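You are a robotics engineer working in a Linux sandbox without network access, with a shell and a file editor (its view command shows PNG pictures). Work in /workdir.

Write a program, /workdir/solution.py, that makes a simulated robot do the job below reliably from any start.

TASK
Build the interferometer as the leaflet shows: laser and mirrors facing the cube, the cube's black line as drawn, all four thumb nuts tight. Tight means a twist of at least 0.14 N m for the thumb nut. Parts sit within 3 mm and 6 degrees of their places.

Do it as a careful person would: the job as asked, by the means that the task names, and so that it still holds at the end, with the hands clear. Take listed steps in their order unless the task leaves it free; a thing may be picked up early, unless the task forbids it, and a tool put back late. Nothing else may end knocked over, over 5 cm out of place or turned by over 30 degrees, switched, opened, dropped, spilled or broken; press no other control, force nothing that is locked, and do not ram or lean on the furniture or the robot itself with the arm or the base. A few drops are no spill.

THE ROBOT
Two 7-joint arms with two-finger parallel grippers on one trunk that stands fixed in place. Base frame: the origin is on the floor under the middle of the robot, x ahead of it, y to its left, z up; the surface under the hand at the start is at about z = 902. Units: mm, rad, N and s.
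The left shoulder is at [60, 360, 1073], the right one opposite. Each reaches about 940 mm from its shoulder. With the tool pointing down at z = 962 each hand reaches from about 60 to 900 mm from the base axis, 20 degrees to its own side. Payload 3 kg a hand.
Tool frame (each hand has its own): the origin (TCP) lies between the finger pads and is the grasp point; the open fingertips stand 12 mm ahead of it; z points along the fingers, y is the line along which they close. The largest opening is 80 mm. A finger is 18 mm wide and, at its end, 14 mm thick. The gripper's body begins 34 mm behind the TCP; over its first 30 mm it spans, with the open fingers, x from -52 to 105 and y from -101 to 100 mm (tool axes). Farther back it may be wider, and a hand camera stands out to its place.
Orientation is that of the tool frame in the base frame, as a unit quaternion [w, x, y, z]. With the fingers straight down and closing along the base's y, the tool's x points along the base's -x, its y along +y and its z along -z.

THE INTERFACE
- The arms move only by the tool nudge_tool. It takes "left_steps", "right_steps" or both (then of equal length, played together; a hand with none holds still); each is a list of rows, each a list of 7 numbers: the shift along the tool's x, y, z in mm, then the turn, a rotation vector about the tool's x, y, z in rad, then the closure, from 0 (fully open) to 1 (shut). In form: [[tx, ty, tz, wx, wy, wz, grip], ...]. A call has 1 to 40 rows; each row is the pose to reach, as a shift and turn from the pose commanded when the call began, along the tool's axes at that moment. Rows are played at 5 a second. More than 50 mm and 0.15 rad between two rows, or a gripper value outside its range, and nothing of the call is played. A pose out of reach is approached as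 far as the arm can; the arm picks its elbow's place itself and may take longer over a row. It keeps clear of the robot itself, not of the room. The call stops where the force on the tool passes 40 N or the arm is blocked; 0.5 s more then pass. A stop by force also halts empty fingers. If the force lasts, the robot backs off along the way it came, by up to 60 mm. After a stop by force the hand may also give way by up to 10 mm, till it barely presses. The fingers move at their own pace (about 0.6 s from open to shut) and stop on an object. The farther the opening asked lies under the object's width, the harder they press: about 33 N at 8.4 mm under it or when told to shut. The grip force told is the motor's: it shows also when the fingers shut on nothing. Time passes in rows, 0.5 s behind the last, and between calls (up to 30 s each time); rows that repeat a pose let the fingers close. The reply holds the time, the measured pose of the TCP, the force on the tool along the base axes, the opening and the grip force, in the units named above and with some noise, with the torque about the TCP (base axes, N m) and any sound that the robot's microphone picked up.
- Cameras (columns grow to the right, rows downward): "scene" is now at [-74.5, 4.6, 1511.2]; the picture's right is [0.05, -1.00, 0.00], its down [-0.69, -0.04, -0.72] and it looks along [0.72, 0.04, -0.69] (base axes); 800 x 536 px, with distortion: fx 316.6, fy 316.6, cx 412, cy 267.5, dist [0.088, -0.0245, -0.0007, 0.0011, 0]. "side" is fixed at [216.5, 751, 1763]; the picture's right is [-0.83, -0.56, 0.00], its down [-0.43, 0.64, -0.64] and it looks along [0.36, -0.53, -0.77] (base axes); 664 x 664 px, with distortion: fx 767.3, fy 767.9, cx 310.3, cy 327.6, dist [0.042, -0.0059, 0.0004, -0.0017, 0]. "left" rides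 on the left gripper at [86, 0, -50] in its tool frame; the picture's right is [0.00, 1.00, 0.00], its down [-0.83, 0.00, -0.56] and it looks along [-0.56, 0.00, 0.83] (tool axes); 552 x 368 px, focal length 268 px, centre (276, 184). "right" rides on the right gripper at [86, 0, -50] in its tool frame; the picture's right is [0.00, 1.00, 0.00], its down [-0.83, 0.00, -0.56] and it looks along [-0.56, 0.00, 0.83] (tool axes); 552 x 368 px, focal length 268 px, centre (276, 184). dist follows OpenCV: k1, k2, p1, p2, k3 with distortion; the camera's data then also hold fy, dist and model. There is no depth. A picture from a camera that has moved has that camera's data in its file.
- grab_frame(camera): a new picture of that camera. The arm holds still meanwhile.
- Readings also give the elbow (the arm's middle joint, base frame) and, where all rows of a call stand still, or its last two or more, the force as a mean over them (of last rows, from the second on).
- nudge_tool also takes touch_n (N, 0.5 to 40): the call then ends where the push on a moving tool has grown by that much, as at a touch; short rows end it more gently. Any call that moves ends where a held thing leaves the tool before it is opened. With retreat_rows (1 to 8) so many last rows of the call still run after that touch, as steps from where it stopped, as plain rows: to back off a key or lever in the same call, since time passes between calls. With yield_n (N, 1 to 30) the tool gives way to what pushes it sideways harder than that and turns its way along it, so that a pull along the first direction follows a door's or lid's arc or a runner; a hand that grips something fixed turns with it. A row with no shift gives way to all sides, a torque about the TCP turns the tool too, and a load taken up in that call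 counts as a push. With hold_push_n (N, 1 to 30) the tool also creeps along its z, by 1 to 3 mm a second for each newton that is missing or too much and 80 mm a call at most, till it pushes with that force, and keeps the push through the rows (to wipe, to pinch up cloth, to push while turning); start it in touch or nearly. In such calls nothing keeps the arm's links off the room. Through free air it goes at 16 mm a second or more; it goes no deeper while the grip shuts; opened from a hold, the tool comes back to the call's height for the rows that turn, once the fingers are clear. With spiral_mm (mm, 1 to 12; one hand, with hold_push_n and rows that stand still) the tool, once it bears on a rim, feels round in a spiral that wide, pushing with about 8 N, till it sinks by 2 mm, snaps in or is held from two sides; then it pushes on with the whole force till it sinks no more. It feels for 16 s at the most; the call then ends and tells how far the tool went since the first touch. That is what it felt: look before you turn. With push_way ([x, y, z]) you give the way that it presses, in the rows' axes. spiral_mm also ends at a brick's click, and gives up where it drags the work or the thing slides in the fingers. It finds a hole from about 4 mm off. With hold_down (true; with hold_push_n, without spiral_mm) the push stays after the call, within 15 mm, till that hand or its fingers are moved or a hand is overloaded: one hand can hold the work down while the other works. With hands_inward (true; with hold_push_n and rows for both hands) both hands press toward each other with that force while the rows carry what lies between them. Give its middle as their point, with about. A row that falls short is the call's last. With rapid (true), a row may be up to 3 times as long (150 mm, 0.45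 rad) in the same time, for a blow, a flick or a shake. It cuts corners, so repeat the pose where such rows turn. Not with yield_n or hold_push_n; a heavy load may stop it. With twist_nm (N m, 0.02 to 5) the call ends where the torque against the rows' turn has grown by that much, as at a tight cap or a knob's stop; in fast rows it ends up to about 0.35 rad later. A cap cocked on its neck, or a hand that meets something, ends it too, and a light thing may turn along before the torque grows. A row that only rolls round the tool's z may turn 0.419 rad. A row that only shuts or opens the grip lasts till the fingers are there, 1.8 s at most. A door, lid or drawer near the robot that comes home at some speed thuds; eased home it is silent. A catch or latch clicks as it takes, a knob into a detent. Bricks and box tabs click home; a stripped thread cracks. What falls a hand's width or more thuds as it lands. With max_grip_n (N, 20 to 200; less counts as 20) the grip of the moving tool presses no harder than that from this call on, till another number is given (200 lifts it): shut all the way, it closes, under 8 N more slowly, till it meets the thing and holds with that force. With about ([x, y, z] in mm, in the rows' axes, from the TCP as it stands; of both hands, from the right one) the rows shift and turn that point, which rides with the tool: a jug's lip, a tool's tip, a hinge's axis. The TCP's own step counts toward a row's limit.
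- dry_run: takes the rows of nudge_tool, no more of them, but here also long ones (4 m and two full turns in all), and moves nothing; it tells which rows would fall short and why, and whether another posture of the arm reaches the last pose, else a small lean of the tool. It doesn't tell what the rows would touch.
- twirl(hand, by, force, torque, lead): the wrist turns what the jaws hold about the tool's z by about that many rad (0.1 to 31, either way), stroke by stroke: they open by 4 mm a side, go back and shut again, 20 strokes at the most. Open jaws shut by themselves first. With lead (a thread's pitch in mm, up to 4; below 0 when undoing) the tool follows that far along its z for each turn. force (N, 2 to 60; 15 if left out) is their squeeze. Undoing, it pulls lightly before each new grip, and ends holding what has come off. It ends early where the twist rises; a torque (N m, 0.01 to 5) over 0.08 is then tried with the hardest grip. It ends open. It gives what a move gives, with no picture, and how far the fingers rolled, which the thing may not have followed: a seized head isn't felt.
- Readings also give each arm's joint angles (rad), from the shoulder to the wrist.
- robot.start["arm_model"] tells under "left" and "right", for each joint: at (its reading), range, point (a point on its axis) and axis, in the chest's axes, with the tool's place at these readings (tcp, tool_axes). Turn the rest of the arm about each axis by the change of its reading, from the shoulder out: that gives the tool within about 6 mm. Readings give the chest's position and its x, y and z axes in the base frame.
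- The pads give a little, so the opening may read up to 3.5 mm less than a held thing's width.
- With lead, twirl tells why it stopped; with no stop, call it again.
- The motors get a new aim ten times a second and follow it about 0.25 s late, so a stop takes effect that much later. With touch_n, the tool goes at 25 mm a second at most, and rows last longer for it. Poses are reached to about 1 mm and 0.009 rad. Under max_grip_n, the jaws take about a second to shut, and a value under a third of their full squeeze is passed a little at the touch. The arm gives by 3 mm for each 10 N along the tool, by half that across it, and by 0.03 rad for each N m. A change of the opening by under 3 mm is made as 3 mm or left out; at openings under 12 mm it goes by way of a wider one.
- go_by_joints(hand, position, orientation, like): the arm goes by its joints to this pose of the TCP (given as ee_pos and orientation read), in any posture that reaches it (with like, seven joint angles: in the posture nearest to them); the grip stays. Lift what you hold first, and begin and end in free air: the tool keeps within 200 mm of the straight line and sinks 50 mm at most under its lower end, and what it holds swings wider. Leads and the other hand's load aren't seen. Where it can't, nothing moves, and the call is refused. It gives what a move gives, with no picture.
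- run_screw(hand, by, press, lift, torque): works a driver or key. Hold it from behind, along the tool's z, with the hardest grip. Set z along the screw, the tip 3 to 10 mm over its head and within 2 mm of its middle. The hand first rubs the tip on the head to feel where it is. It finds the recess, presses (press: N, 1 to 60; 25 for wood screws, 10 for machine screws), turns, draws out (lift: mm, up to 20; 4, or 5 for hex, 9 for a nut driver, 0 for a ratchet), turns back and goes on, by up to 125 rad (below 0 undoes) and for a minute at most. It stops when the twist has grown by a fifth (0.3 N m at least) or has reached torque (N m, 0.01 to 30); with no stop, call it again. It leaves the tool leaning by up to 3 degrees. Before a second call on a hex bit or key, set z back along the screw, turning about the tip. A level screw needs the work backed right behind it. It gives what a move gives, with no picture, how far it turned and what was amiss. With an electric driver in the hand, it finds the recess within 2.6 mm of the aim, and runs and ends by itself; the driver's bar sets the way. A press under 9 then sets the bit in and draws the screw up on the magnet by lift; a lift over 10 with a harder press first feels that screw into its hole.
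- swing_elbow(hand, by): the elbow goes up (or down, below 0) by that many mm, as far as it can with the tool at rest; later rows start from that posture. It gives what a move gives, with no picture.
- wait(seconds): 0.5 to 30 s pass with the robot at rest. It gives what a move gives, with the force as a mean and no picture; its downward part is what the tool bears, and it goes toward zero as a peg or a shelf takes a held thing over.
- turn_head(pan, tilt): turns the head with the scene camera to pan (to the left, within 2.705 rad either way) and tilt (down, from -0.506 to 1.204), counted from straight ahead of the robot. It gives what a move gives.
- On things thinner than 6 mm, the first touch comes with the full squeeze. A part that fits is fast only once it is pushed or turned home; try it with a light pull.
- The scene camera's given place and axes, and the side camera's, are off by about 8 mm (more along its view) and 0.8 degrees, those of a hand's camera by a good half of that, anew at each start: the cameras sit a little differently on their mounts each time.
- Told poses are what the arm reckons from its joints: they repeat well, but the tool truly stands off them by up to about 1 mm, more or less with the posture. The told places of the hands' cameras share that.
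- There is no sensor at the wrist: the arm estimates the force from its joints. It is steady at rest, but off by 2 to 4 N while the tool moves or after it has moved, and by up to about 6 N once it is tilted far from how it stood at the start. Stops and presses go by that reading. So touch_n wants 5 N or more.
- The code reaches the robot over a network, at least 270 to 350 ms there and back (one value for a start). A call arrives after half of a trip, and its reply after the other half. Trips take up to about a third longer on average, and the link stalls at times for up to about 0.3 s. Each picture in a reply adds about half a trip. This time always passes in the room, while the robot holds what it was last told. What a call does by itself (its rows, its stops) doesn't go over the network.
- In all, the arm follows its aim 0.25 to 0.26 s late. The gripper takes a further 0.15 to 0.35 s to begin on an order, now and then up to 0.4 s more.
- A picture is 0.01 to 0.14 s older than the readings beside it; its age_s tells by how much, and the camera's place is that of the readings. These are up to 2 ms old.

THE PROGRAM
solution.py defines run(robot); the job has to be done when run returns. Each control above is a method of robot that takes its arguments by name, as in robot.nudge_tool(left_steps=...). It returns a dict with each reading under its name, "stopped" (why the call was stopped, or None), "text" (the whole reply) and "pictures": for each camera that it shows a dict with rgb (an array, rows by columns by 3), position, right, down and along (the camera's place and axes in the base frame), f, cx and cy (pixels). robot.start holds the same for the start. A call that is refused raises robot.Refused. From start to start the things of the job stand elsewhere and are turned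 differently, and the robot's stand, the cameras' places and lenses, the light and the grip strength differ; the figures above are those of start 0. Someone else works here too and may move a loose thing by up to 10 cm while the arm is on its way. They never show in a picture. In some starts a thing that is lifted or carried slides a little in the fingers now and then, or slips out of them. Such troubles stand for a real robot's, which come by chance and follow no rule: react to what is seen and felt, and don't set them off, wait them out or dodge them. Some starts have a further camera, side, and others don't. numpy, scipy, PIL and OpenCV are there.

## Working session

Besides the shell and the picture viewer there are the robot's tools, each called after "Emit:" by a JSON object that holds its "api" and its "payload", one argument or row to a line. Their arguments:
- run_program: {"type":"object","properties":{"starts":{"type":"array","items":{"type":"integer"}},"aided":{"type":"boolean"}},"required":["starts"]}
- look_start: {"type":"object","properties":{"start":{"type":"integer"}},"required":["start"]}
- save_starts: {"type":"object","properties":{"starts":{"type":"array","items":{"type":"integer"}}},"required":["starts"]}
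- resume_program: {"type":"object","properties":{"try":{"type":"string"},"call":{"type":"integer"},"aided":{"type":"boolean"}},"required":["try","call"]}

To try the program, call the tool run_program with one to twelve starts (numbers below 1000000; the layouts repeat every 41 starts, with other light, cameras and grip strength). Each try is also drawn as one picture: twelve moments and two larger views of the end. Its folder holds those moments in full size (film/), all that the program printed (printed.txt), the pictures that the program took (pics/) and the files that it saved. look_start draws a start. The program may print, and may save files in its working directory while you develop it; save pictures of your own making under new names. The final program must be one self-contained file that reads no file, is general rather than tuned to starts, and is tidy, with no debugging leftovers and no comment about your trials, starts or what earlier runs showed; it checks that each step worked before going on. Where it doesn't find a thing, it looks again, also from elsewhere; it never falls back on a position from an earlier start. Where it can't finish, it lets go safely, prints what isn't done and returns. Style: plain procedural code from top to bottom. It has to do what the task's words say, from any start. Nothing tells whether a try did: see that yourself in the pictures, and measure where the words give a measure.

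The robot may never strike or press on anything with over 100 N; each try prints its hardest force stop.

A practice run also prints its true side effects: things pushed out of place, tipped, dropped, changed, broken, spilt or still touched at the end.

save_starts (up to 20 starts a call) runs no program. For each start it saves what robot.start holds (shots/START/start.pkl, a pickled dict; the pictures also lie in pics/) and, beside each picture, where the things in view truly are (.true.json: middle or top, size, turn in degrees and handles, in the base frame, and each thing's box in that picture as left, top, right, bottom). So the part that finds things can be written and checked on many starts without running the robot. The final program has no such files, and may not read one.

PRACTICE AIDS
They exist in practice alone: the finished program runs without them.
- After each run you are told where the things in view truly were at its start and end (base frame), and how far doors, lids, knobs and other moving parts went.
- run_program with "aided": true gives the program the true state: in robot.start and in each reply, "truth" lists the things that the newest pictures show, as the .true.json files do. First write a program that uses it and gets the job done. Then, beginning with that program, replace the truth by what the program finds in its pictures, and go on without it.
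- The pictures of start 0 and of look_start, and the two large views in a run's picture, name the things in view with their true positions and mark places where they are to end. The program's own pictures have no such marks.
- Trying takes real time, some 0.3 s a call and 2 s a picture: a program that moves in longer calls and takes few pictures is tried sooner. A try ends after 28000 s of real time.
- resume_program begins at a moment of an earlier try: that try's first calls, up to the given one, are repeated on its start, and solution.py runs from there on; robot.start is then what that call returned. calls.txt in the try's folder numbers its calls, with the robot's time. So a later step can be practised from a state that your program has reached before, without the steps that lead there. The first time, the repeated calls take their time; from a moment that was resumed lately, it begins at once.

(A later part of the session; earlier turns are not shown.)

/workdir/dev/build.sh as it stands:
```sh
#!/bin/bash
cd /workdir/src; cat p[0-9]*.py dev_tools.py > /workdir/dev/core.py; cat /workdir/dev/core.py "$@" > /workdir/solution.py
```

Emit:
{"api": "run_program", "payload": {
  "starts": [30,31,32,33,34,35,36,37,38,39,40]
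}}

```text
start 30: the program ran to its end; ended at 2360 s after 817 calls; force stops 0; side effects: none; picture: runs/046_start30/film.png
truly, at the start (base frame, mm): cell mount middle [777.0, -463.0, 922.0], turned -26.0 degrees; cell mount middle [440.0, -175.0, 922.0], turned -34.0 degrees; mirror cell middle [732.0, -275.0, 933.0], turned -104.0 degrees; mirror cell middle [719.0, -329.0, 933.0], turned -104.0 degrees; lens cell middle [746.0, -222.0, 933.0], turned -104.0 degrees; lens holder middle [648.0, 328.0, 924.0], turned 68.0 degrees; prism table middle [695.0, 530.0, 916.0], turned -135.0 degrees; splitter cube middle [737.0, 278.0, 915.0], turned -137.0 degrees; viewing screen middle [606.0, 459.0, 936.0], turned -166.0 degrees; laser riser middle [452.0, 383.0, 915.0], turned -98.0 degrees; laser head middle [882.0, 403.0, 914.0], turned -143.0 degrees; clamp bridge middle [444.0, 18.0, 918.0], turned 174.0 degrees; thumb nut middle [932.0, -276.0, 910.0], turned 139.0 degrees; thumb nut middle [354.0, -320.0, 910.0], turned 115.0 degrees; thumb nut middle [486.0, -480.0, 910.0], turned 179.0 degrees; thumb nut middle [561.0, -229.0, 912.0], turned 92.0 degrees
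truly, at the end (base frame, mm): cell mount middle [738.0, 13.0, 934.0], turned 0.0 degrees; cell mount middle [635.0, -90.0, 934.0], turned -90.0 degrees; mirror cell middle [635.0, -61.0, 959.0], turned -90.0 degrees; mirror cell middle [710.0, 13.0, 959.0], turned 1.0 degrees; lens cell middle [634.0, 79.0, 959.0], turned -90.0 degrees; lens holder middle [635.0, 78.0, 934.0], turned 90.0 degrees; prism table middle [635.0, 13.0, 928.0], turned 90.0 degrees; splitter cube middle [635.0, 13.0, 952.0], turned -90.0 degrees; viewing screen middle [562.0, 13.0, 946.0], turned 90.0 degrees; laser riser middle [634.0, 160.0, 927.0], turned -90.0 degrees; laser head middle [635.0, 156.0, 952.0], turned -90.0 degrees; clamp bridge middle [636.0, 160.0, 956.0], turned 90.0 degrees; thumb nut middle [612.0, 160.0, 985.0], turned 16.0 degrees; thumb nut middle [659.0, 160.0, 985.0], turned -20.0 degrees; thumb nut middle [635.0, -114.0, 932.0], turned 116.0 degrees; thumb nut middle [762.0, 13.0, 932.0], turned 120.0 degrees
Trouble: the thumb nut is not where it should be.
The interferometer is built.

start 31: the program ran to its end; ended at 2639 s after 959 calls; force stops 0; side effects: none; picture: runs/046_start31/film.png
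truly, at the start (base frame, mm): cell mount middle [297.0, 1.0, 922.0], turned 80.0 degrees; cell mount middle [838.0, -206.0, 922.0], turned -46.0 degrees; mirror cell middle [697.0, -263.0, 933.0], turned -87.0 degrees; mirror cell middle [699.0, -318.0, 933.0], turned -87.0 degrees; lens cell middle [694.0, -208.0, 933.0], turned -87.0 degrees; lens holder middle [308.0, 282.0, 922.0], turned -141.0 degrees; prism table middle [466.0, 316.0, 918.0], turned -114.0 degrees; splitter cube middle [359.0, 130.0, 913.0], turned 96.0 degrees; viewing screen middle [457.0, 527.0, 936.0], turned -144.0 degrees; laser riser middle [913.0, 393.0, 915.0], turned -92.0 degrees; laser head middle [358.0, 437.0, 914.0], turned 64.0 degrees; clamp bridge middle [583.0, 521.0, 920.0], turned -147.0 degrees; thumb nut middle [412.0, 20.0, 910.0], turned -153.0 degrees; thumb nut middle [574.0, -335.0, 912.0], turned -60.0 degrees; thumb nut middle [368.0, -331.0, 910.0], turned 135.0 degrees; thumb nut middle [551.0, -258.0, 912.0], turned 125.0 degrees
truly, at the end (base frame, mm): cell mount middle [688.0, 63.0, 934.0], turned 0.0 degrees; cell mount middle [585.0, -41.0, 934.0], turned -89.0 degrees; mirror cell middle [584.0, -13.0, 959.0], turned -89.0 degrees; mirror cell middle [660.0, 63.0, 959.0], turned 1.0 degrees; lens cell middle [585.0, 128.0, 959.0], turned -89.0 degrees; lens holder middle [585.0, 128.0, 934.0], turned 91.0 degrees; prism table middle [586.0, 63.0, 928.0], turned -90.0 degrees; splitter cube middle [586.0, 63.0, 952.0], turned 90.0 degrees; viewing screen middle [512.0, 63.0, 946.0], turned 90.0 degrees; laser riser middle [585.0, 210.0, 927.0], turned 90.0 degrees; laser head middle [585.0, 205.0, 952.0], turned -90.0 degrees; clamp bridge middle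 [586.0, 210.0, 956.0], turned 90.0 degrees; thumb nut middle [712.0, 63.0, 932.0], turned -110.0 degrees; thumb nut middle [609.0, 210.0, 985.0], turned -115.0 degrees; thumb nut middle [562.0, 210.0, 985.0], turned -114.0 degrees; thumb nut middle [585.0, -64.0, 932.0], turned 117.0 degrees
Trouble: no laser riser can be taken.
Trouble: no laser riser can be taken.
Trouble: the laser riser is not where it should be.
Trouble: the thumb nut is not where it should be.
The interferometer is built.

start 32: the program ran to its end; ended at 2730 s after 936 calls; force stops 0; side effects: none; picture: runs/046_start32/film.png
truly, at the start (base frame, mm): cell mount middle [452.0, -169.0, 922.0], turned -170.0 degrees; cell mount middle [912.0, -289.0, 922.0], turned 45.0 degrees; mirror cell middle [709.0, -354.0, 933.0], turned -89.0 degrees; mirror cell middle [710.0, -409.0, 933.0], turned -89.0 degrees; lens cell middle [709.0, -299.0, 933.0], turned -89.0 degrees; lens holder middle [626.0, 340.0, 924.0], turned 144.0 degrees; prism table middle [587.0, 268.0, 918.0], turned 6.0 degrees; splitter cube middle [904.0, 324.0, 913.0], turned -166.0 degrees; viewing screen middle [475.0, 466.0, 934.0], turned 32.0 degrees; laser riser middle [679.0, 222.0, 917.0], turned -4.0 degrees; laser head middle [771.0, 487.0, 914.0], turned 160.0 degrees; clamp bridge middle [712.0, 372.0, 920.0], turned 141.0 degrees; thumb nut middle [763.0, -211.0, 913.0], turned 171.0 degrees; thumb nut middle [464.0, -3.0, 910.0], turned -24.0 degrees; thumb nut middle [572.0, -296.0, 912.0], turned -124.0 degrees; thumb nut middle [644.0, -258.0, 912.0], turned -9.0 degrees
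truly, at the end (base frame, mm): cell mount middle [739.0, -37.0, 934.0], turned -1.0 degrees; cell mount middle [635.0, -140.0, 934.0], turned -91.0 degrees; mirror cell middle [635.0, -112.0, 959.0], turned -91.0 degrees; mirror cell middle [711.0, -36.0, 959.0], turned 0.0 degrees; lens cell middle [635.0, 28.0, 959.0], turned 90.0 degrees; lens holder middle [635.0, 28.0, 934.0], turned 90.0 degrees; prism table middle [635.0, -37.0, 928.0], turned -90.0 degrees; splitter cube middle [635.0, -37.0, 952.0], turned -90.0 degrees; viewing screen middle [562.0, -37.0, 946.0], turned -90.0 degrees; laser riser middle [636.0, 110.0, 927.0], turned -90.0 degrees; laser head middle [635.0, 106.0, 952.0], turned -90.0 degrees; clamp bridge middle [636.0, 110.0, 956.0], turned 89.0 degrees; thumb nut middle [611.0, 110.0, 985.0], turned -147.0 degrees; thumb nut middle [762.0, -37.0, 932.0], turned -123.0 degrees; thumb nut middle [635.0, -164.0, 932.0], turned -146.0 degrees; thumb nut middle [658.0, 110.0, 985.0], turned -86.0 degrees
Trouble: the cell mount slipped out of the fingers.
Trouble: the lens cell slipped out of the fingers.
The interferometer is built.

start 33: the program ran to its end; ended at 1554 s after 449 calls; force stops 0; side effects: none; picture: runs/046_start33/film.png
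truly, at the start (base frame, mm): cell mount middle [620.0, -265.0, 924.0], turned 72.0 degrees; cell mount middle [492.0, -86.0, 923.0], turned -142.0 degrees; mirror cell middle [760.0, -287.0, 933.0], turned -90.0 degrees; mirror cell middle [760.0, -342.0, 933.0], turned -90.0 degrees; lens cell middle [760.0, -232.0, 933.0], turned -90.0 degrees; lens holder middle [412.0, 310.0, 922.0], turned -114.0 degrees; prism table middle [433.0, 111.0, 916.0], turned 40.0 degrees; splitter cube middle [676.0, 363.0, 915.0], turned 135.0 degrees; viewing screen middle [564.0, 525.0, 934.0], turned 19.0 degrees; laser riser middle [384.0, 411.0, 915.0], turned -180.0 degrees; laser head middle [664.0, 299.0, 916.0], turned 158.0 degrees; clamp bridge middle [942.0, 289.0, 918.0], turned 49.0 degrees; thumb nut middle [686.0, -362.0, 912.0], turned 91.0 degrees; thumb nut middle [685.0, -249.0, 912.0], turned 53.0 degrees; thumb nut middle [611.0, -363.0, 912.0], turned -93.0 degrees; thumb nut middle [883.0, -241.0, 910.0], turned 14.0 degrees
truly, at the end (base frame, mm): cell mount middle [738.0, 12.0, 934.0], turned 0.0 degrees; cell mount middle [635.0, -91.0, 934.0], turned -90.0 degrees; mirror cell middle [732.0, -93.0, 916.0], turned 61.0 degrees; mirror cell middle [709.0, 13.0, 959.0], turned 0.0 degrees; lens cell middle [760.0, -231.0, 933.0], turned -90.0 degrees; lens holder middle [412.0, 310.0, 922.0], turned -114.0 degrees; prism table middle [433.0, 111.0, 916.0], turned 40.0 degrees; splitter cube middle [676.0, 363.0, 915.0], turned 135.0 degrees; viewing screen middle [564.0, 525.0, 934.0], turned 19.0 degrees; laser riser middle [384.0, 411.0, 915.0], turned -180.0 degrees; laser head middle [664.0, 299.0, 916.0], turned 158.0 degrees; clamp bridge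 middle [942.0, 289.0, 918.0], turned 49.0 degrees; thumb nut middle [762.0, 13.0, 932.0], turned 53.0 degrees; thumb nut middle [685.0, -249.0, 912.0], turned 53.0 degrees; thumb nut middle [635.0, -114.0, 932.0], turned -109.0 degrees; thumb nut middle [883.0, -241.0, 910.0], turned 14.0 degrees
Trouble: the thumb nut is not where it should be.
Trouble: the mirror cell slipped out of the fingers.
Trouble: no mirror cell can be taken.
Trouble: no mirror cell can be taken.
Trouble: no mirror cell can be taken.
Trouble: no mirror cell can be taken.
Not done: step 6, the mirror cell, is not in its place; step 7, the prism table, is not in its place; step 8, the splitter cube, is not in its place; step 9, the laser riser, is not in its place; step 10, the laser head, is not in its place; step 11, the clamp bridge, is not in its place; step 12, the thumb nut, is not in its place; step 13, the thumb nut, is not in its place; step 14, the lens holder, is not in its place; step 15, the lens cell, is not in its place; step 16, the viewing screen, is not in its place.

start 34: the program ran to its end; ended at 2431 s after 868 calls; force stops 0; side effects: none; picture: runs/046_start34/film.png
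truly, at the start (base frame, mm): cell mount middle [500.0, 34.0, 922.0], turned -103.0 degrees; cell mount middle [633.0, -293.0, 924.0], turned 64.0 degrees; mirror cell middle [798.0, -223.0, 933.0], turned -87.0 degrees; mirror cell middle [800.0, -278.0, 933.0], turned -87.0 degrees; lens cell middle [795.0, -168.0, 933.0], turned -87.0 degrees; lens holder middle [404.0, 223.0, 922.0], turned 8.0 degrees; prism table middle [639.0, 445.0, 918.0], turned -95.0 degrees; splitter cube middle [503.0, 129.0, 913.0], turned -141.0 degrees; viewing screen middle [678.0, 320.0, 936.0], turned 27.0 degrees; laser riser middle [881.0, 486.0, 917.0], turned -138.0 degrees; laser head middle [735.0, 453.0, 916.0], turned 169.0 degrees; clamp bridge middle [710.0, 556.0, 919.0], turned 153.0 degrees; thumb nut middle [536.0, -72.0, 910.0], turned 149.0 degrees; thumb nut middle [726.0, -333.0, 912.0], turned -167.0 degrees; thumb nut middle [412.0, -161.0, 910.0], turned 169.0 degrees; thumb nut middle [646.0, -99.0, 910.0], turned 74.0 degrees
truly, at the end (base frame, mm): cell mount middle [788.0, 63.0, 934.0], turned 0.0 degrees; cell mount middle [685.0, -40.0, 934.0], turned -91.0 degrees; mirror cell middle [686.0, -11.0, 959.0], turned -91.0 degrees; mirror cell middle [759.0, 63.0, 959.0], turned -1.0 degrees; lens cell middle [686.0, 128.0, 959.0], turned -90.0 degrees; lens holder middle [686.0, 128.0, 934.0], turned -90.0 degrees; prism table middle [685.0, 63.0, 928.0], turned -90.0 degrees; splitter cube middle [686.0, 63.0, 952.0], turned -90.0 degrees; viewing screen middle [612.0, 62.0, 946.0], turned -90.0 degrees; laser riser middle [686.0, 210.0, 927.0], turned -90.0 degrees; laser head middle [686.0, 205.0, 952.0], turned -90.0 degrees; clamp bridge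 middle [684.0, 210.0, 956.0], turned 90.0 degrees; thumb nut middle [685.0, -64.0, 932.0], turned 113.0 degrees; thumb nut middle [709.0, 210.0, 985.0], turned -150.0 degrees; thumb nut middle [812.0, 63.0, 932.0], turned -152.0 degrees; thumb nut middle [662.0, 210.0, 985.0], turned 76.0 degrees
Trouble: the mirror cell slipped out of the fingers.
The interferometer is built.

start 35: the program ran to its end; ended at 2295 s after 773 calls; force stops 0; side effects: none; picture: runs/046_start35/film.png
truly, at the start (base frame, mm): cell mount middle [541.0, -289.0, 924.0], turned -147.0 degrees; cell mount middle [400.0, 20.0, 922.0], turned 121.0 degrees; mirror cell middle [795.0, -246.0, 933.0], turned -85.0 degrees; mirror cell middle [800.0, -301.0, 933.0], turned -85.0 degrees; lens cell middle [790.0, -192.0, 933.0], turned -85.0 degrees; lens holder middle [774.0, 465.0, 924.0], turned 0.0 degrees; prism table middle [767.0, 375.0, 918.0], turned -62.0 degrees; splitter cube middle [467.0, 354.0, 913.0], turned -108.0 degrees; viewing screen middle [412.0, 300.0, 934.0], turned 88.0 degrees; laser riser middle [461.0, 130.0, 915.0], turned 125.0 degrees; laser head middle [624.0, 545.0, 916.0], turned -55.0 degrees; clamp bridge middle [862.0, 450.0, 920.0], turned 10.0 degrees; thumb nut middle [528.0, 23.0, 910.0], turned -28.0 degrees; thumb nut middle [526.0, -146.0, 910.0], turned 102.0 degrees; thumb nut middle [680.0, -264.0, 912.0], turned 119.0 degrees; thumb nut middle [603.0, -157.0, 912.0], turned 41.0 degrees
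truly, at the end (base frame, mm): cell mount middle [685.0, -40.0, 934.0], turned -91.0 degrees; cell mount middle [789.0, 63.0, 934.0], turned 0.0 degrees; mirror cell middle [761.0, 63.0, 959.0], turned 0.0 degrees; mirror cell middle [685.0, -12.0, 959.0], turned -91.0 degrees; lens cell middle [686.0, 128.0, 959.0], turned -90.0 degrees; lens holder middle [686.0, 128.0, 934.0], turned -90.0 degrees; prism table middle [685.0, 63.0, 928.0], turned -90.0 degrees; splitter cube middle [685.0, 63.0, 952.0], turned -90.0 degrees; viewing screen middle [612.0, 63.0, 946.0], turned 90.0 degrees; laser riser middle [686.0, 210.0, 927.0], turned 89.0 degrees; laser head middle [686.0, 206.0, 952.0], turned -91.0 degrees; clamp bridge middle [685.0, 209.0, 956.0], turned -90.0 degrees; thumb nut middle [685.0, -64.0, 932.0], turned -78.0 degrees; thumb nut middle [709.0, 210.0, 985.0], turned 97.0 degrees; thumb nut middle [662.0, 210.0, 985.0], turned -144.0 degrees; thumb nut middle [812.0, 63.0, 932.0], turned 73.0 degrees
The interferometer is built.

start 36: the program ran to its end; ended at 2500 s after 865 calls; force stops 0; side effects: none; picture: runs/046_start36/film.png
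truly, at the start (base frame, mm): cell mount middle [580.0, -228.0, 924.0], turned 74.0 degrees; cell mount middle [358.0, -150.0, 922.0], turned 170.0 degrees; mirror cell middle [760.0, -287.0, 933.0], turned -90.0 degrees; mirror cell middle [760.0, -342.0, 933.0], turned -90.0 degrees; lens cell middle [760.0, -232.0, 933.0], turned -90.0 degrees; lens holder middle [599.0, 377.0, 924.0], turned -70.0 degrees; prism table middle [705.0, 279.0, 918.0], turned 0.0 degrees; splitter cube middle [881.0, 318.0, 913.0], turned -26.0 degrees; viewing screen middle [549.0, 555.0, 934.0], turned 27.0 degrees; laser riser middle [768.0, 523.0, 917.0], turned -70.0 degrees; laser head middle [437.0, 262.0, 914.0], turned -102.0 degrees; clamp bridge middle [773.0, 362.0, 920.0], turned -81.0 degrees; thumb nut middle [389.0, -408.0, 910.0], turned 145.0 degrees; thumb nut middle [629.0, -381.0, 912.0], turned -58.0 degrees; thumb nut middle [457.0, -387.0, 910.0], turned 91.0 degrees; thumb nut middle [673.0, -180.0, 912.0], turned -87.0 degrees
truly, at the end (base frame, mm): cell mount middle [738.0, 13.0, 934.0], turned 0.0 degrees; cell mount middle [635.0, -90.0, 934.0], turned -90.0 degrees; mirror cell middle [635.0, -61.0, 959.0], turned -90.0 degrees; mirror cell middle [710.0, 13.0, 959.0], turned 0.0 degrees; lens cell middle [635.0, 79.0, 959.0], turned -90.0 degrees; lens holder middle [635.0, 78.0, 934.0], turned -89.0 degrees; prism table middle [635.0, 13.0, 928.0], turned 90.0 degrees; splitter cube middle [635.0, 14.0, 952.0], turned -90.0 degrees; viewing screen middle [562.0, 13.0, 946.0], turned -90.0 degrees; laser riser middle [636.0, 160.0, 927.0], turned -90.0 degrees; laser head middle [636.0, 155.0, 952.0], turned -90.0 degrees; clamp bridge middle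 [636.0, 160.0, 956.0], turned -90.0 degrees; thumb nut middle [612.0, 160.0, 985.0], turned -103.0 degrees; thumb nut middle [762.0, 13.0, 932.0], turned -94.0 degrees; thumb nut middle [635.0, -114.0, 932.0], turned 92.0 degrees; thumb nut middle [659.0, 160.0, 985.0], turned -169.0 degrees
Trouble: the laser riser slipped out of the fingers.
The interferometer is built.

start 37: the program ran to its end; ended at 2321 s after 795 calls; force stops 0; side effects: none; picture: runs/046_start37/film.png
truly, at the start (base frame, mm): cell mount middle [411.0, -130.0, 922.0], turned 152.0 degrees; cell mount middle [448.0, -468.0, 922.0], turned -67.0 degrees; mirror cell middle [755.0, -303.0, 933.0], turned -89.0 degrees; mirror cell middle [756.0, -358.0, 933.0], turned -89.0 degrees; lens cell middle [754.0, -248.0, 933.0], turned -89.0 degrees; lens holder middle [566.0, 285.0, 924.0], turned -47.0 degrees; prism table middle [609.0, 521.0, 916.0], turned -150.0 degrees; splitter cube middle [478.0, 71.0, 913.0], turned -144.0 degrees; viewing screen middle [395.0, 107.0, 934.0], turned 67.0 degrees; laser riser middle [700.0, 346.0, 917.0], turned -14.0 degrees; laser head middle [859.0, 441.0, 914.0], turned 116.0 degrees; clamp bridge middle [966.0, 327.0, 918.0], turned 131.0 degrees; thumb nut middle [776.0, -466.0, 910.0], turned 93.0 degrees; thumb nut middle [552.0, -192.0, 912.0], turned -14.0 degrees; thumb nut middle [572.0, -250.0, 912.0], turned -167.0 degrees; thumb nut middle [645.0, -222.0, 912.0], turned -134.0 degrees
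truly, at the end (base frame, mm): cell mount middle [738.0, 13.0, 934.0], turned 0.0 degrees; cell mount middle [635.0, -91.0, 934.0], turned -90.0 degrees; mirror cell middle [635.0, -62.0, 959.0], turned -90.0 degrees; mirror cell middle [710.0, 13.0, 959.0], turned 1.0 degrees; lens cell middle [634.0, 79.0, 959.0], turned -90.0 degrees; lens holder middle [635.0, 78.0, 934.0], turned -90.0 degrees; prism table middle [635.0, 13.0, 928.0], turned 90.0 degrees; splitter cube middle [636.0, 13.0, 952.0], turned 90.0 degrees; viewing screen middle [562.0, 13.0, 946.0], turned 90.0 degrees; laser riser middle [635.0, 161.0, 927.0], turned -90.0 degrees; laser head middle [635.0, 156.0, 952.0], turned -90.0 degrees; clamp bridge middle [635.0, 160.0, 956.0], turned 90.0 degrees; thumb nut middle [612.0, 160.0, 985.0], turned 68.0 degrees; thumb nut middle [762.0, 13.0, 932.0], turned -2.0 degrees; thumb nut middle [635.0, -114.0, 932.0], turned 166.0 degrees; thumb nut middle [658.0, 160.0, 985.0], turned 173.0 degrees
The interferometer is built.

start 38: the program ran to its end; ended at 2514 s after 858 calls; force stops 0; side effects: none; picture: runs/046_start38/film.png
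truly, at the start (base frame, mm): cell mount middle [898.0, -310.0, 922.0], turned 18.0 degrees; cell mount middle [420.0, -329.0, 922.0], turned 177.0 degrees; mirror cell middle [715.0, -283.0, 933.0], turned -67.0 degrees; mirror cell middle [736.0, -333.0, 933.0], turned -67.0 degrees; lens cell middle [694.0, -232.0, 933.0], turned -67.0 degrees; lens holder middle [722.0, 508.0, 923.0], turned 108.0 degrees; prism table middle [743.0, 396.0, 918.0], turned -148.0 degrees; splitter cube middle [482.0, 478.0, 913.0], turned -94.0 degrees; viewing screen middle [688.0, 258.0, 936.0], turned 168.0 degrees; laser riser middle [452.0, 359.0, 915.0], turned 42.0 degrees; laser head middle [654.0, 356.0, 916.0], turned -62.0 degrees; clamp bridge middle [933.0, 315.0, 918.0], turned 156.0 degrees; thumb nut middle [483.0, 4.0, 910.0], turned -112.0 degrees; thumb nut middle [437.0, -251.0, 910.0], turned -116.0 degrees; thumb nut middle [586.0, -391.0, 912.0], turned -125.0 degrees; thumb nut middle [656.0, -452.0, 910.0], turned 173.0 degrees
truly, at the end (base frame, mm): cell mount middle [635.0, -91.0, 934.0], turned -90.0 degrees; cell mount middle [739.0, 13.0, 934.0], turned 0.0 degrees; mirror cell middle [635.0, -62.0, 959.0], turned -90.0 degrees; mirror cell middle [711.0, 14.0, 959.0], turned 1.0 degrees; lens cell middle [634.0, 78.0, 959.0], turned -90.0 degrees; lens holder middle [635.0, 78.0, 934.0], turned 90.0 degrees; prism table middle [635.0, 13.0, 928.0], turned -90.0 degrees; splitter cube middle [635.0, 13.0, 952.0], turned -90.0 degrees; viewing screen middle [562.0, 13.0, 946.0], turned 90.0 degrees; laser riser middle [635.0, 160.0, 927.0], turned -90.0 degrees; laser head middle [635.0, 156.0, 952.0], turned -90.0 degrees; clamp bridge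 middle [635.0, 160.0, 956.0], turned 89.0 degrees; thumb nut middle [762.0, 13.0, 932.0], turned -65.0 degrees; thumb nut middle [635.0, -114.0, 932.0], turned -125.0 degrees; thumb nut middle [659.0, 160.0, 985.0], turned 162.0 degrees; thumb nut middle [612.0, 160.0, 985.0], turned 152.0 degrees
Trouble: the prism table is not where it should be.
Trouble: no free way for the left hand.
Trouble: no free way for the left hand.
Trouble: no free way for the left hand.
Trouble: no free way for the left hand.
Trouble: no free way for the left hand.
Trouble: no free way for the left hand.
Trouble: no free way for the left hand.
Trouble: no free way for the left hand.
Trouble: no free way for the left hand.
Trouble: no free way for the left hand.
Trouble: no free way for the left hand.
Trouble: no free way for the left hand.
Trouble: no free way for the left hand.
Trouble: no free way for the left hand.
Trouble: no free way for the left hand.
The interferometer is built.

start 39: the program ran to its end; ended at 2564 s after 874 calls; force stops 0; side effects: none; picture: runs/046_start39/film.png
truly, at the start (base frame, mm): cell mount middle [617.0, -304.0, 924.0], turned 87.0 degrees; cell mount middle [519.0, -71.0, 922.0], turned -166.0 degrees; mirror cell middle [722.0, -220.0, 933.0], turned -81.0 degrees; mirror cell middle [730.0, -275.0, 933.0], turned -81.0 degrees; lens cell middle [713.0, -166.0, 933.0], turned -81.0 degrees; lens holder middle [675.0, 385.0, 924.0], turned 55.0 degrees; prism table middle [538.0, 148.0, 916.0], turned 154.0 degrees; splitter cube middle [920.0, 536.0, 913.0], turned -131.0 degrees; viewing screen middle [487.0, 425.0, 934.0], turned 20.0 degrees; laser riser middle [424.0, 216.0, 915.0], turned -15.0 degrees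; laser head middle [757.0, 587.0, 914.0], turned -79.0 degrees; clamp bridge middle [944.0, 428.0, 918.0], turned 18.0 degrees; thumb nut middle [712.0, -101.0, 912.0], turned 63.0 degrees; thumb nut middle [789.0, -100.0, 910.0], turned -69.0 degrees; thumb nut middle [546.0, 79.0, 910.0], turned -136.0 degrees; thumb nut middle [435.0, -246.0, 910.0], turned 2.0 degrees
truly, at the end (base frame, mm): cell mount middle [685.0, -40.0, 934.0], turned -90.0 degrees; cell mount middle [788.0, 63.0, 934.0], turned 0.0 degrees; mirror cell middle [760.0, 63.0, 959.0], turned 0.0 degrees; mirror cell middle [685.0, -11.0, 959.0], turned -90.0 degrees; lens cell middle [686.0, 128.0, 959.0], turned 91.0 degrees; lens holder middle [685.0, 128.0, 934.0], turned 91.0 degrees; prism table middle [685.0, 63.0, 928.0], turned 90.0 degrees; splitter cube middle [685.0, 62.0, 952.0], turned -90.0 degrees; viewing screen middle [612.0, 62.0, 946.0], turned -90.0 degrees; laser riser middle [684.0, 210.0, 927.0], turned -90.0 degrees; laser head middle [684.0, 205.0, 952.0], turned -90.0 degrees; clamp bridge middle [685.0, 210.0, 956.0], turned -91.0 degrees; thumb nut middle [662.0, 210.0, 985.0], turned 57.0 degrees; thumb nut middle [708.0, 210.0, 985.0], turned -74.0 degrees; thumb nut middle [812.0, 63.0, 932.0], turned -138.0 degrees; thumb nut middle [685.0, -64.0, 932.0], turned 5.0 degrees
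Trouble: the clamp bridge is not where it should be.
The interferometer is built.

start 40: the program ran to its end; ended at 2376 s after 814 calls; force stops 0; side effects: none; picture: runs/046_start40/film.png
truly, at the start (base frame, mm): cell mount middle [675.0, -269.0, 924.0], turned -167.0 degrees; cell mount middle [785.0, -522.0, 922.0], turned -155.0 degrees; mirror cell middle [769.0, -330.0, 933.0], turned -91.0 degrees; mirror cell middle [768.0, -385.0, 933.0], turned -91.0 degrees; lens cell middle [770.0, -275.0, 933.0], turned -91.0 degrees; lens holder middle [533.0, -21.0, 922.0], turned -57.0 degrees; prism table middle [681.0, 492.0, 916.0], turned -25.0 degrees; splitter cube middle [750.0, 248.0, 915.0], turned 168.0 degrees; viewing screen middle [473.0, 152.0, 934.0], turned 122.0 degrees; laser riser middle [927.0, 297.0, 915.0], turned 109.0 degrees; laser head middle [685.0, 357.0, 916.0], turned 77.0 degrees; clamp bridge middle [666.0, 271.0, 920.0], turned -121.0 degrees; thumb nut middle [514.0, -207.0, 910.0], turned -1.0 degrees; thumb nut middle [459.0, -363.0, 910.0], turned 175.0 degrees; thumb nut middle [487.0, -75.0, 910.0], turned -110.0 degrees; thumb nut middle [791.0, -441.0, 912.0], turned -100.0 degrees
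truly, at the end (base frame, mm): cell mount middle [685.0, -140.0, 934.0], turned -91.0 degrees; cell mount middle [788.0, -37.0, 934.0], turned -1.0 degrees; mirror cell middle [685.0, -112.0, 959.0], turned -90.0 degrees; mirror cell middle [760.0, -37.0, 959.0], turned -1.0 degrees; lens cell middle [684.0, 28.0, 959.0], turned -89.0 degrees; lens holder middle [685.0, 28.0, 934.0], turned -90.0 degrees; prism table middle [685.0, -37.0, 928.0], turned -90.0 degrees; splitter cube middle [685.0, -37.0, 952.0], turned 90.0 degrees; viewing screen middle [612.0, -37.0, 946.0], turned 90.0 degrees; laser riser middle [685.0, 110.0, 927.0], turned -90.0 degrees; laser head middle [685.0, 106.0, 952.0], turned -89.0 degrees; clamp bridge middle [685.0, 110.0, 956.0], turned -90.0 degrees; thumb nut middle [685.0, -164.0, 932.0], turned -37.0 degrees; thumb nut middle [708.0, 110.0, 985.0], turned 116.0 degrees; thumb nut middle [812.0, -37.0, 932.0], turned 147.0 degrees; thumb nut middle [661.0, 110.0, 985.0], turned -166.0 degrees
The interferometer is built.
```

```bash
cd /workdir; cp solution.py /tmp/solution_046.py; cp -r src /tmp/src_046; dev/build.sh; ls runs/046_start33 runs/046_start33/pics | head -30; ls runs/046_start33/pics | tail -30
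```

```text
runs/046_start33:
calls.txt
film
film.png
pics
printed.txt
solution.py

runs/046_start33/pics:
000_left.json
000_left.png
000_right.json
000_right.png
000_scene.json
000_scene.png
000_side.json
000_side.png
004_left.json
004_left.png
006_left.json
006_left.png
010_left.json
010_left.png
013_left.json
013_left.png
016_left.json
016_left.png
020_left.json
020_left.png
023_left.json
457_right.json
457_right.png
461_right.json
461_right.png
463_right.json
463_right.png
472_right.json
472_right.png
475_right.json
475_right.png
477_right.json
477_right.png
480_right.json
480_right.png
483_right.json
483_right.png
485_right.json
485_right.png
487_right.json
487_right.png
490_right.json
490_right.png
492_right.json
492_right.png
495_right.json
495_right.png
498_right.json
498_right.png
500_right.json
500_right.png
```

View /workdir/runs/046_start33/film.png

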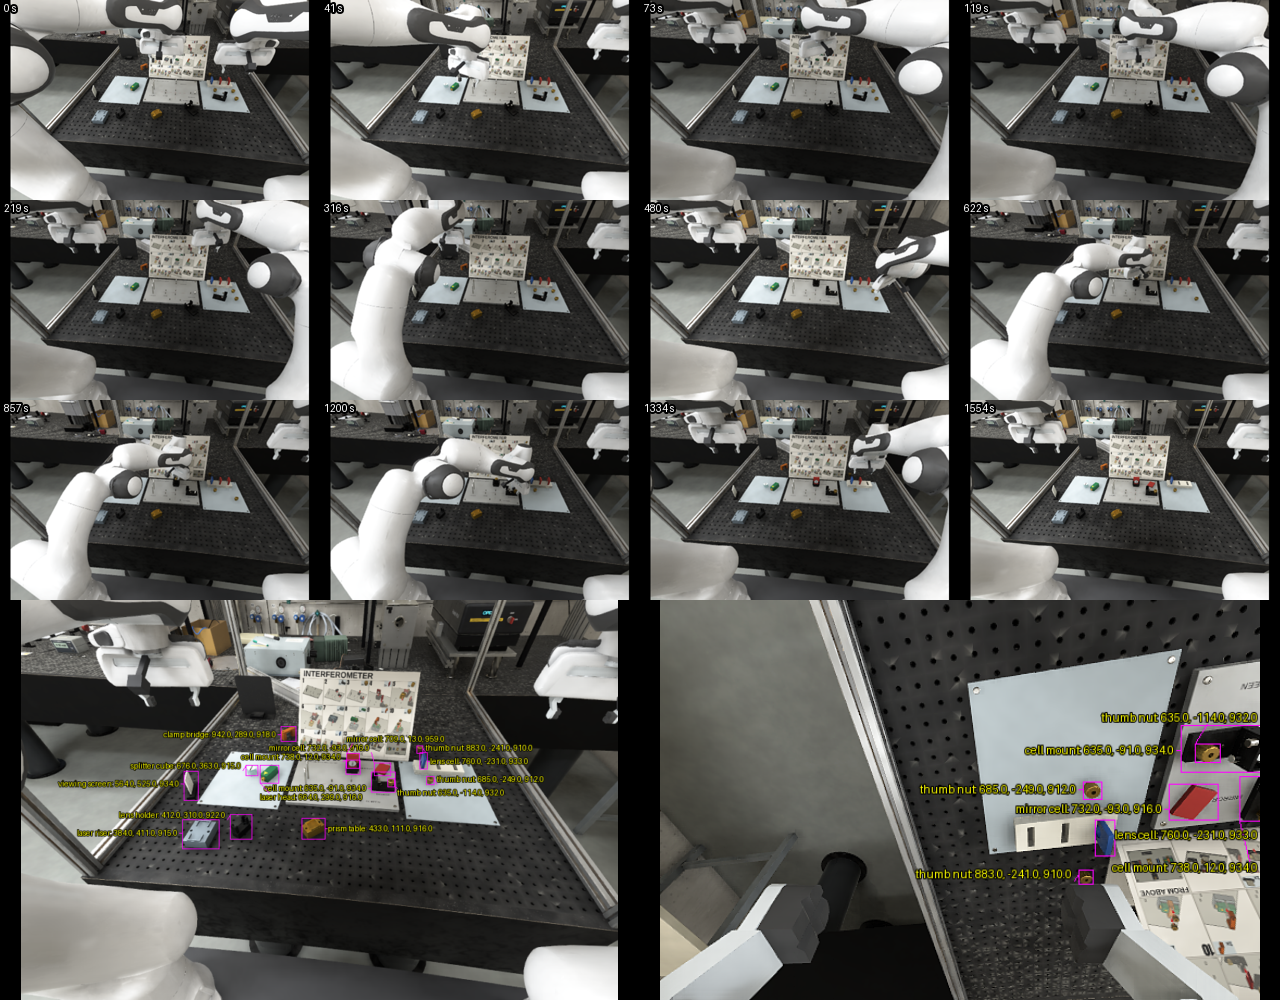

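Emit:
{"api": "run_program", "payload": {
  "starts": [33,31,38]
}}

```text
start 33: the program ran to its end; ended at 2614 s after 892 calls; force stops 0; side effects: none; picture: runs/047_start33/film.png
truly, at the start (base frame, mm): cell mount middle [620.0, -265.0, 924.0], turned 72.0 degrees; cell mount middle [492.0, -86.0, 923.0], turned -142.0 degrees; mirror cell middle [760.0, -287.0, 933.0], turned -90.0 degrees; mirror cell middle [760.0, -342.0, 933.0], turned -90.0 degrees; lens cell middle [760.0, -232.0, 933.0], turned -90.0 degrees; lens holder middle [412.0, 310.0, 922.0], turned -114.0 degrees; prism table middle [433.0, 111.0, 916.0], turned 40.0 degrees; splitter cube middle [676.0, 363.0, 915.0], turned 135.0 degrees; viewing screen middle [564.0, 525.0, 934.0], turned 19.0 degrees; laser riser middle [384.0, 411.0, 915.0], turned -180.0 degrees; laser head middle [664.0, 299.0, 916.0], turned 158.0 degrees; clamp bridge middle [942.0, 289.0, 918.0], turned 49.0 degrees; thumb nut middle [686.0, -362.0, 912.0], turned 91.0 degrees; thumb nut middle [685.0, -249.0, 912.0], turned 53.0 degrees; thumb nut middle [611.0, -363.0, 912.0], turned -93.0 degrees; thumb nut middle [883.0, -241.0, 910.0], turned 14.0 degrees
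truly, at the end (base frame, mm): cell mount middle [635.0, -91.0, 934.0], turned -90.0 degrees; cell mount middle [738.0, 13.0, 934.0], turned 0.0 degrees; mirror cell middle [635.0, -63.0, 959.0], turned -89.0 degrees; mirror cell middle [709.0, 13.0, 959.0], turned 0.0 degrees; lens cell middle [636.0, 78.0, 959.0], turned -91.0 degrees; lens holder middle [636.0, 78.0, 934.0], turned -91.0 degrees; prism table middle [635.0, 13.0, 928.0], turned -90.0 degrees; splitter cube middle [636.0, 13.0, 952.0], turned 91.0 degrees; viewing screen middle [562.0, 13.0, 946.0], turned -90.0 degrees; laser riser middle [634.0, 160.0, 927.0], turned 90.0 degrees; laser head middle [634.0, 156.0, 952.0], turned -90.0 degrees; clamp bridge middle [634.0, 160.0, 956.0], turned 89.0 degrees; thumb nut middle [635.0, -114.0, 932.0], turned 101.0 degrees; thumb nut middle [659.0, 160.0, 985.0], turned 38.0 degrees; thumb nut middle [762.0, 13.0, 932.0], turned -136.0 degrees; thumb nut middle [612.0, 160.0, 985.0], turned -47.0 degrees
Trouble: the cell mount is not where it should be.
Trouble: the cell mount slipped out of the fingers.
Trouble: the clamp bridge slipped out of the fingers.
Trouble: the thumb nut slipped out of the fingers.
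The interferometer is built.

start 31: the program ran to its end; ended at 1414 s after 491 calls; force stops 0; side effects: none; picture: runs/047_start31/film.png
truly, at the start (base frame, mm): cell mount middle [297.0, 1.0, 922.0], turned 80.0 degrees; cell mount middle [838.0, -206.0, 922.0], turned -46.0 degrees; mirror cell middle [697.0, -263.0, 933.0], turned -87.0 degrees; mirror cell middle [699.0, -318.0, 933.0], turned -87.0 degrees; lens cell middle [694.0, -208.0, 933.0], turned -87.0 degrees; lens holder middle [308.0, 282.0, 922.0], turned -141.0 degrees; prism table middle [466.0, 316.0, 918.0], turned -114.0 degrees; splitter cube middle [359.0, 130.0, 913.0], turned 96.0 degrees; viewing screen middle [457.0, 527.0, 936.0], turned -144.0 degrees; laser riser middle [913.0, 393.0, 915.0], turned -92.0 degrees; laser head middle [358.0, 437.0, 914.0], turned 64.0 degrees; clamp bridge middle [583.0, 521.0, 920.0], turned -147.0 degrees; thumb nut middle [412.0, 20.0, 910.0], turned -153.0 degrees; thumb nut middle [574.0, -335.0, 912.0], turned -60.0 degrees; thumb nut middle [368.0, -331.0, 910.0], turned 135.0 degrees; thumb nut middle [551.0, -258.0, 912.0], turned 125.0 degrees
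truly, at the end (base frame, mm): cell mount middle [688.0, 63.0, 934.0], turned 0.0 degrees; cell mount middle [585.0, -41.0, 934.0], turned -90.0 degrees; mirror cell middle [585.0, -13.0, 959.0], turned -89.0 degrees; mirror cell middle [660.0, 62.0, 959.0], turned 1.0 degrees; lens cell middle [694.0, -208.0, 933.0], turned -87.0 degrees; lens holder middle [308.0, 282.0, 922.0], turned -141.0 degrees; prism table middle [585.0, 63.0, 928.0], turned -90.0 degrees; splitter cube middle [584.0, 63.0, 952.0], turned 90.0 degrees; viewing screen middle [457.0, 527.0, 936.0], turned -144.0 degrees; laser riser middle [913.0, 393.0, 915.0], turned -92.0 degrees; laser head middle [358.0, 437.0, 914.0], turned 64.0 degrees; clamp bridge middle [583.0, 521.0, 920.0], turned -147.0 degrees; thumb nut middle [712.0, 63.0, 932.0], turned -105.0 degrees; thumb nut middle [574.0, -335.0, 912.0], turned -60.0 degrees; thumb nut middle [368.0, -331.0, 910.0], turned 135.0 degrees; thumb nut middle [585.0, -64.0, 932.0], turned 124.0 degrees
Trouble: no laser riser can be taken.
Trouble: no laser riser can be taken.
Trouble: no laser riser can be taken.
Trouble: no laser riser can be taken.
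Not done: step 9, the laser riser, is not in its place; step 10, the laser head, is not in its place; step 11, the clamp bridge, is not in its place; step 12, the thumb nut, is not in its place; step 13, the thumb nut, is not in its place; step 14, the lens holder, is not in its place; step 15, the lens cell, is not in its place; step 16, the viewing screen, is not in its place.

start 38: the program ran to its end; ended at 3022 s after 1009 calls; force stops 0; side effects: none; picture: runs/047_start38/film.png
truly, at the start (base frame, mm): cell mount middle [898.0, -310.0, 922.0], turned 18.0 degrees; cell mount middle [420.0, -329.0, 922.0], turned 177.0 degrees; mirror cell middle [715.0, -283.0, 933.0], turned -67.0 degrees; mirror cell middle [736.0, -333.0, 933.0], turned -67.0 degrees; lens cell middle [694.0, -232.0, 933.0], turned -67.0 degrees; lens holder middle [722.0, 508.0, 923.0], turned 108.0 degrees; prism table middle [743.0, 396.0, 918.0], turned -148.0 degrees; splitter cube middle [482.0, 478.0, 913.0], turned -94.0 degrees; viewing screen middle [688.0, 258.0, 936.0], turned 168.0 degrees; laser riser middle [452.0, 359.0, 915.0], turned 42.0 degrees; laser head middle [654.0, 356.0, 916.0], turned -62.0 degrees; clamp bridge middle [933.0, 315.0, 918.0], turned 156.0 degrees; thumb nut middle [483.0, 4.0, 910.0], turned -112.0 degrees; thumb nut middle [437.0, -251.0, 910.0], turned -116.0 degrees; thumb nut middle [586.0, -391.0, 912.0], turned -125.0 degrees; thumb nut middle [656.0, -452.0, 910.0], turned 173.0 degrees
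truly, at the end (base frame, mm): cell mount middle [635.0, -90.0, 934.0], turned -90.0 degrees; cell mount middle [739.0, 13.0, 934.0], turned 0.0 degrees; mirror cell middle [634.0, -62.0, 959.0], turned -90.0 degrees; mirror cell middle [710.0, 14.0, 959.0], turned 0.0 degrees; lens cell middle [464.0, 178.0, 904.0], turned 52.0 degrees; lens holder middle [635.0, 78.0, 934.0], turned 88.0 degrees; prism table middle [635.0, 13.0, 928.0], turned 90.0 degrees; splitter cube middle [636.0, 13.0, 952.0], turned -89.0 degrees; viewing screen middle [688.0, 258.0, 936.0], turned 168.0 degrees; laser riser middle [634.0, 160.0, 927.0], turned -90.0 degrees; laser head middle [634.0, 156.0, 952.0], turned -90.0 degrees; clamp bridge middle [634.0, 159.0, 956.0], turned 90.0 degrees; thumb nut middle [762.0, 13.0, 932.0], turned -58.0 degrees; thumb nut middle [635.0, -114.0, 932.0], turned -124.0 degrees; thumb nut middle [659.0, 160.0, 985.0], turned -172.0 degrees; thumb nut middle [612.0, 160.0, 985.0], turned 167.0 degrees
Trouble: the cell mount is not where it should be.
Trouble: no free way for the left hand.
Trouble: no free way for the left hand.
Trouble: no free way for the left hand.
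Trouble: no free way for the left hand.
Trouble: no free way for the left hand.
Trouble: no free way for the left hand.
Trouble: no free way for the left hand.
Trouble: no free way for the left hand.
Trouble: no free way for the left hand.
Trouble: no free way for the left hand.
Trouble: no free way for the left hand.
Trouble: no free way for the left hand.
Trouble: no free way for the left hand.
Trouble: no free way for the left hand.
Trouble: no free way for the left hand.
Trouble: the lens cell does not go into its place.
Trouble: the lens cell slipped out of the fingers.
Trouble: the lens cell is not where it should be.
Trouble: no lens cell can be taken.
Trouble: no lens cell can be taken.
Trouble: no lens cell can be taken.
Not done: step 15, the lens cell, is not in its place; step 16, the viewing screen, is not in its place.
```

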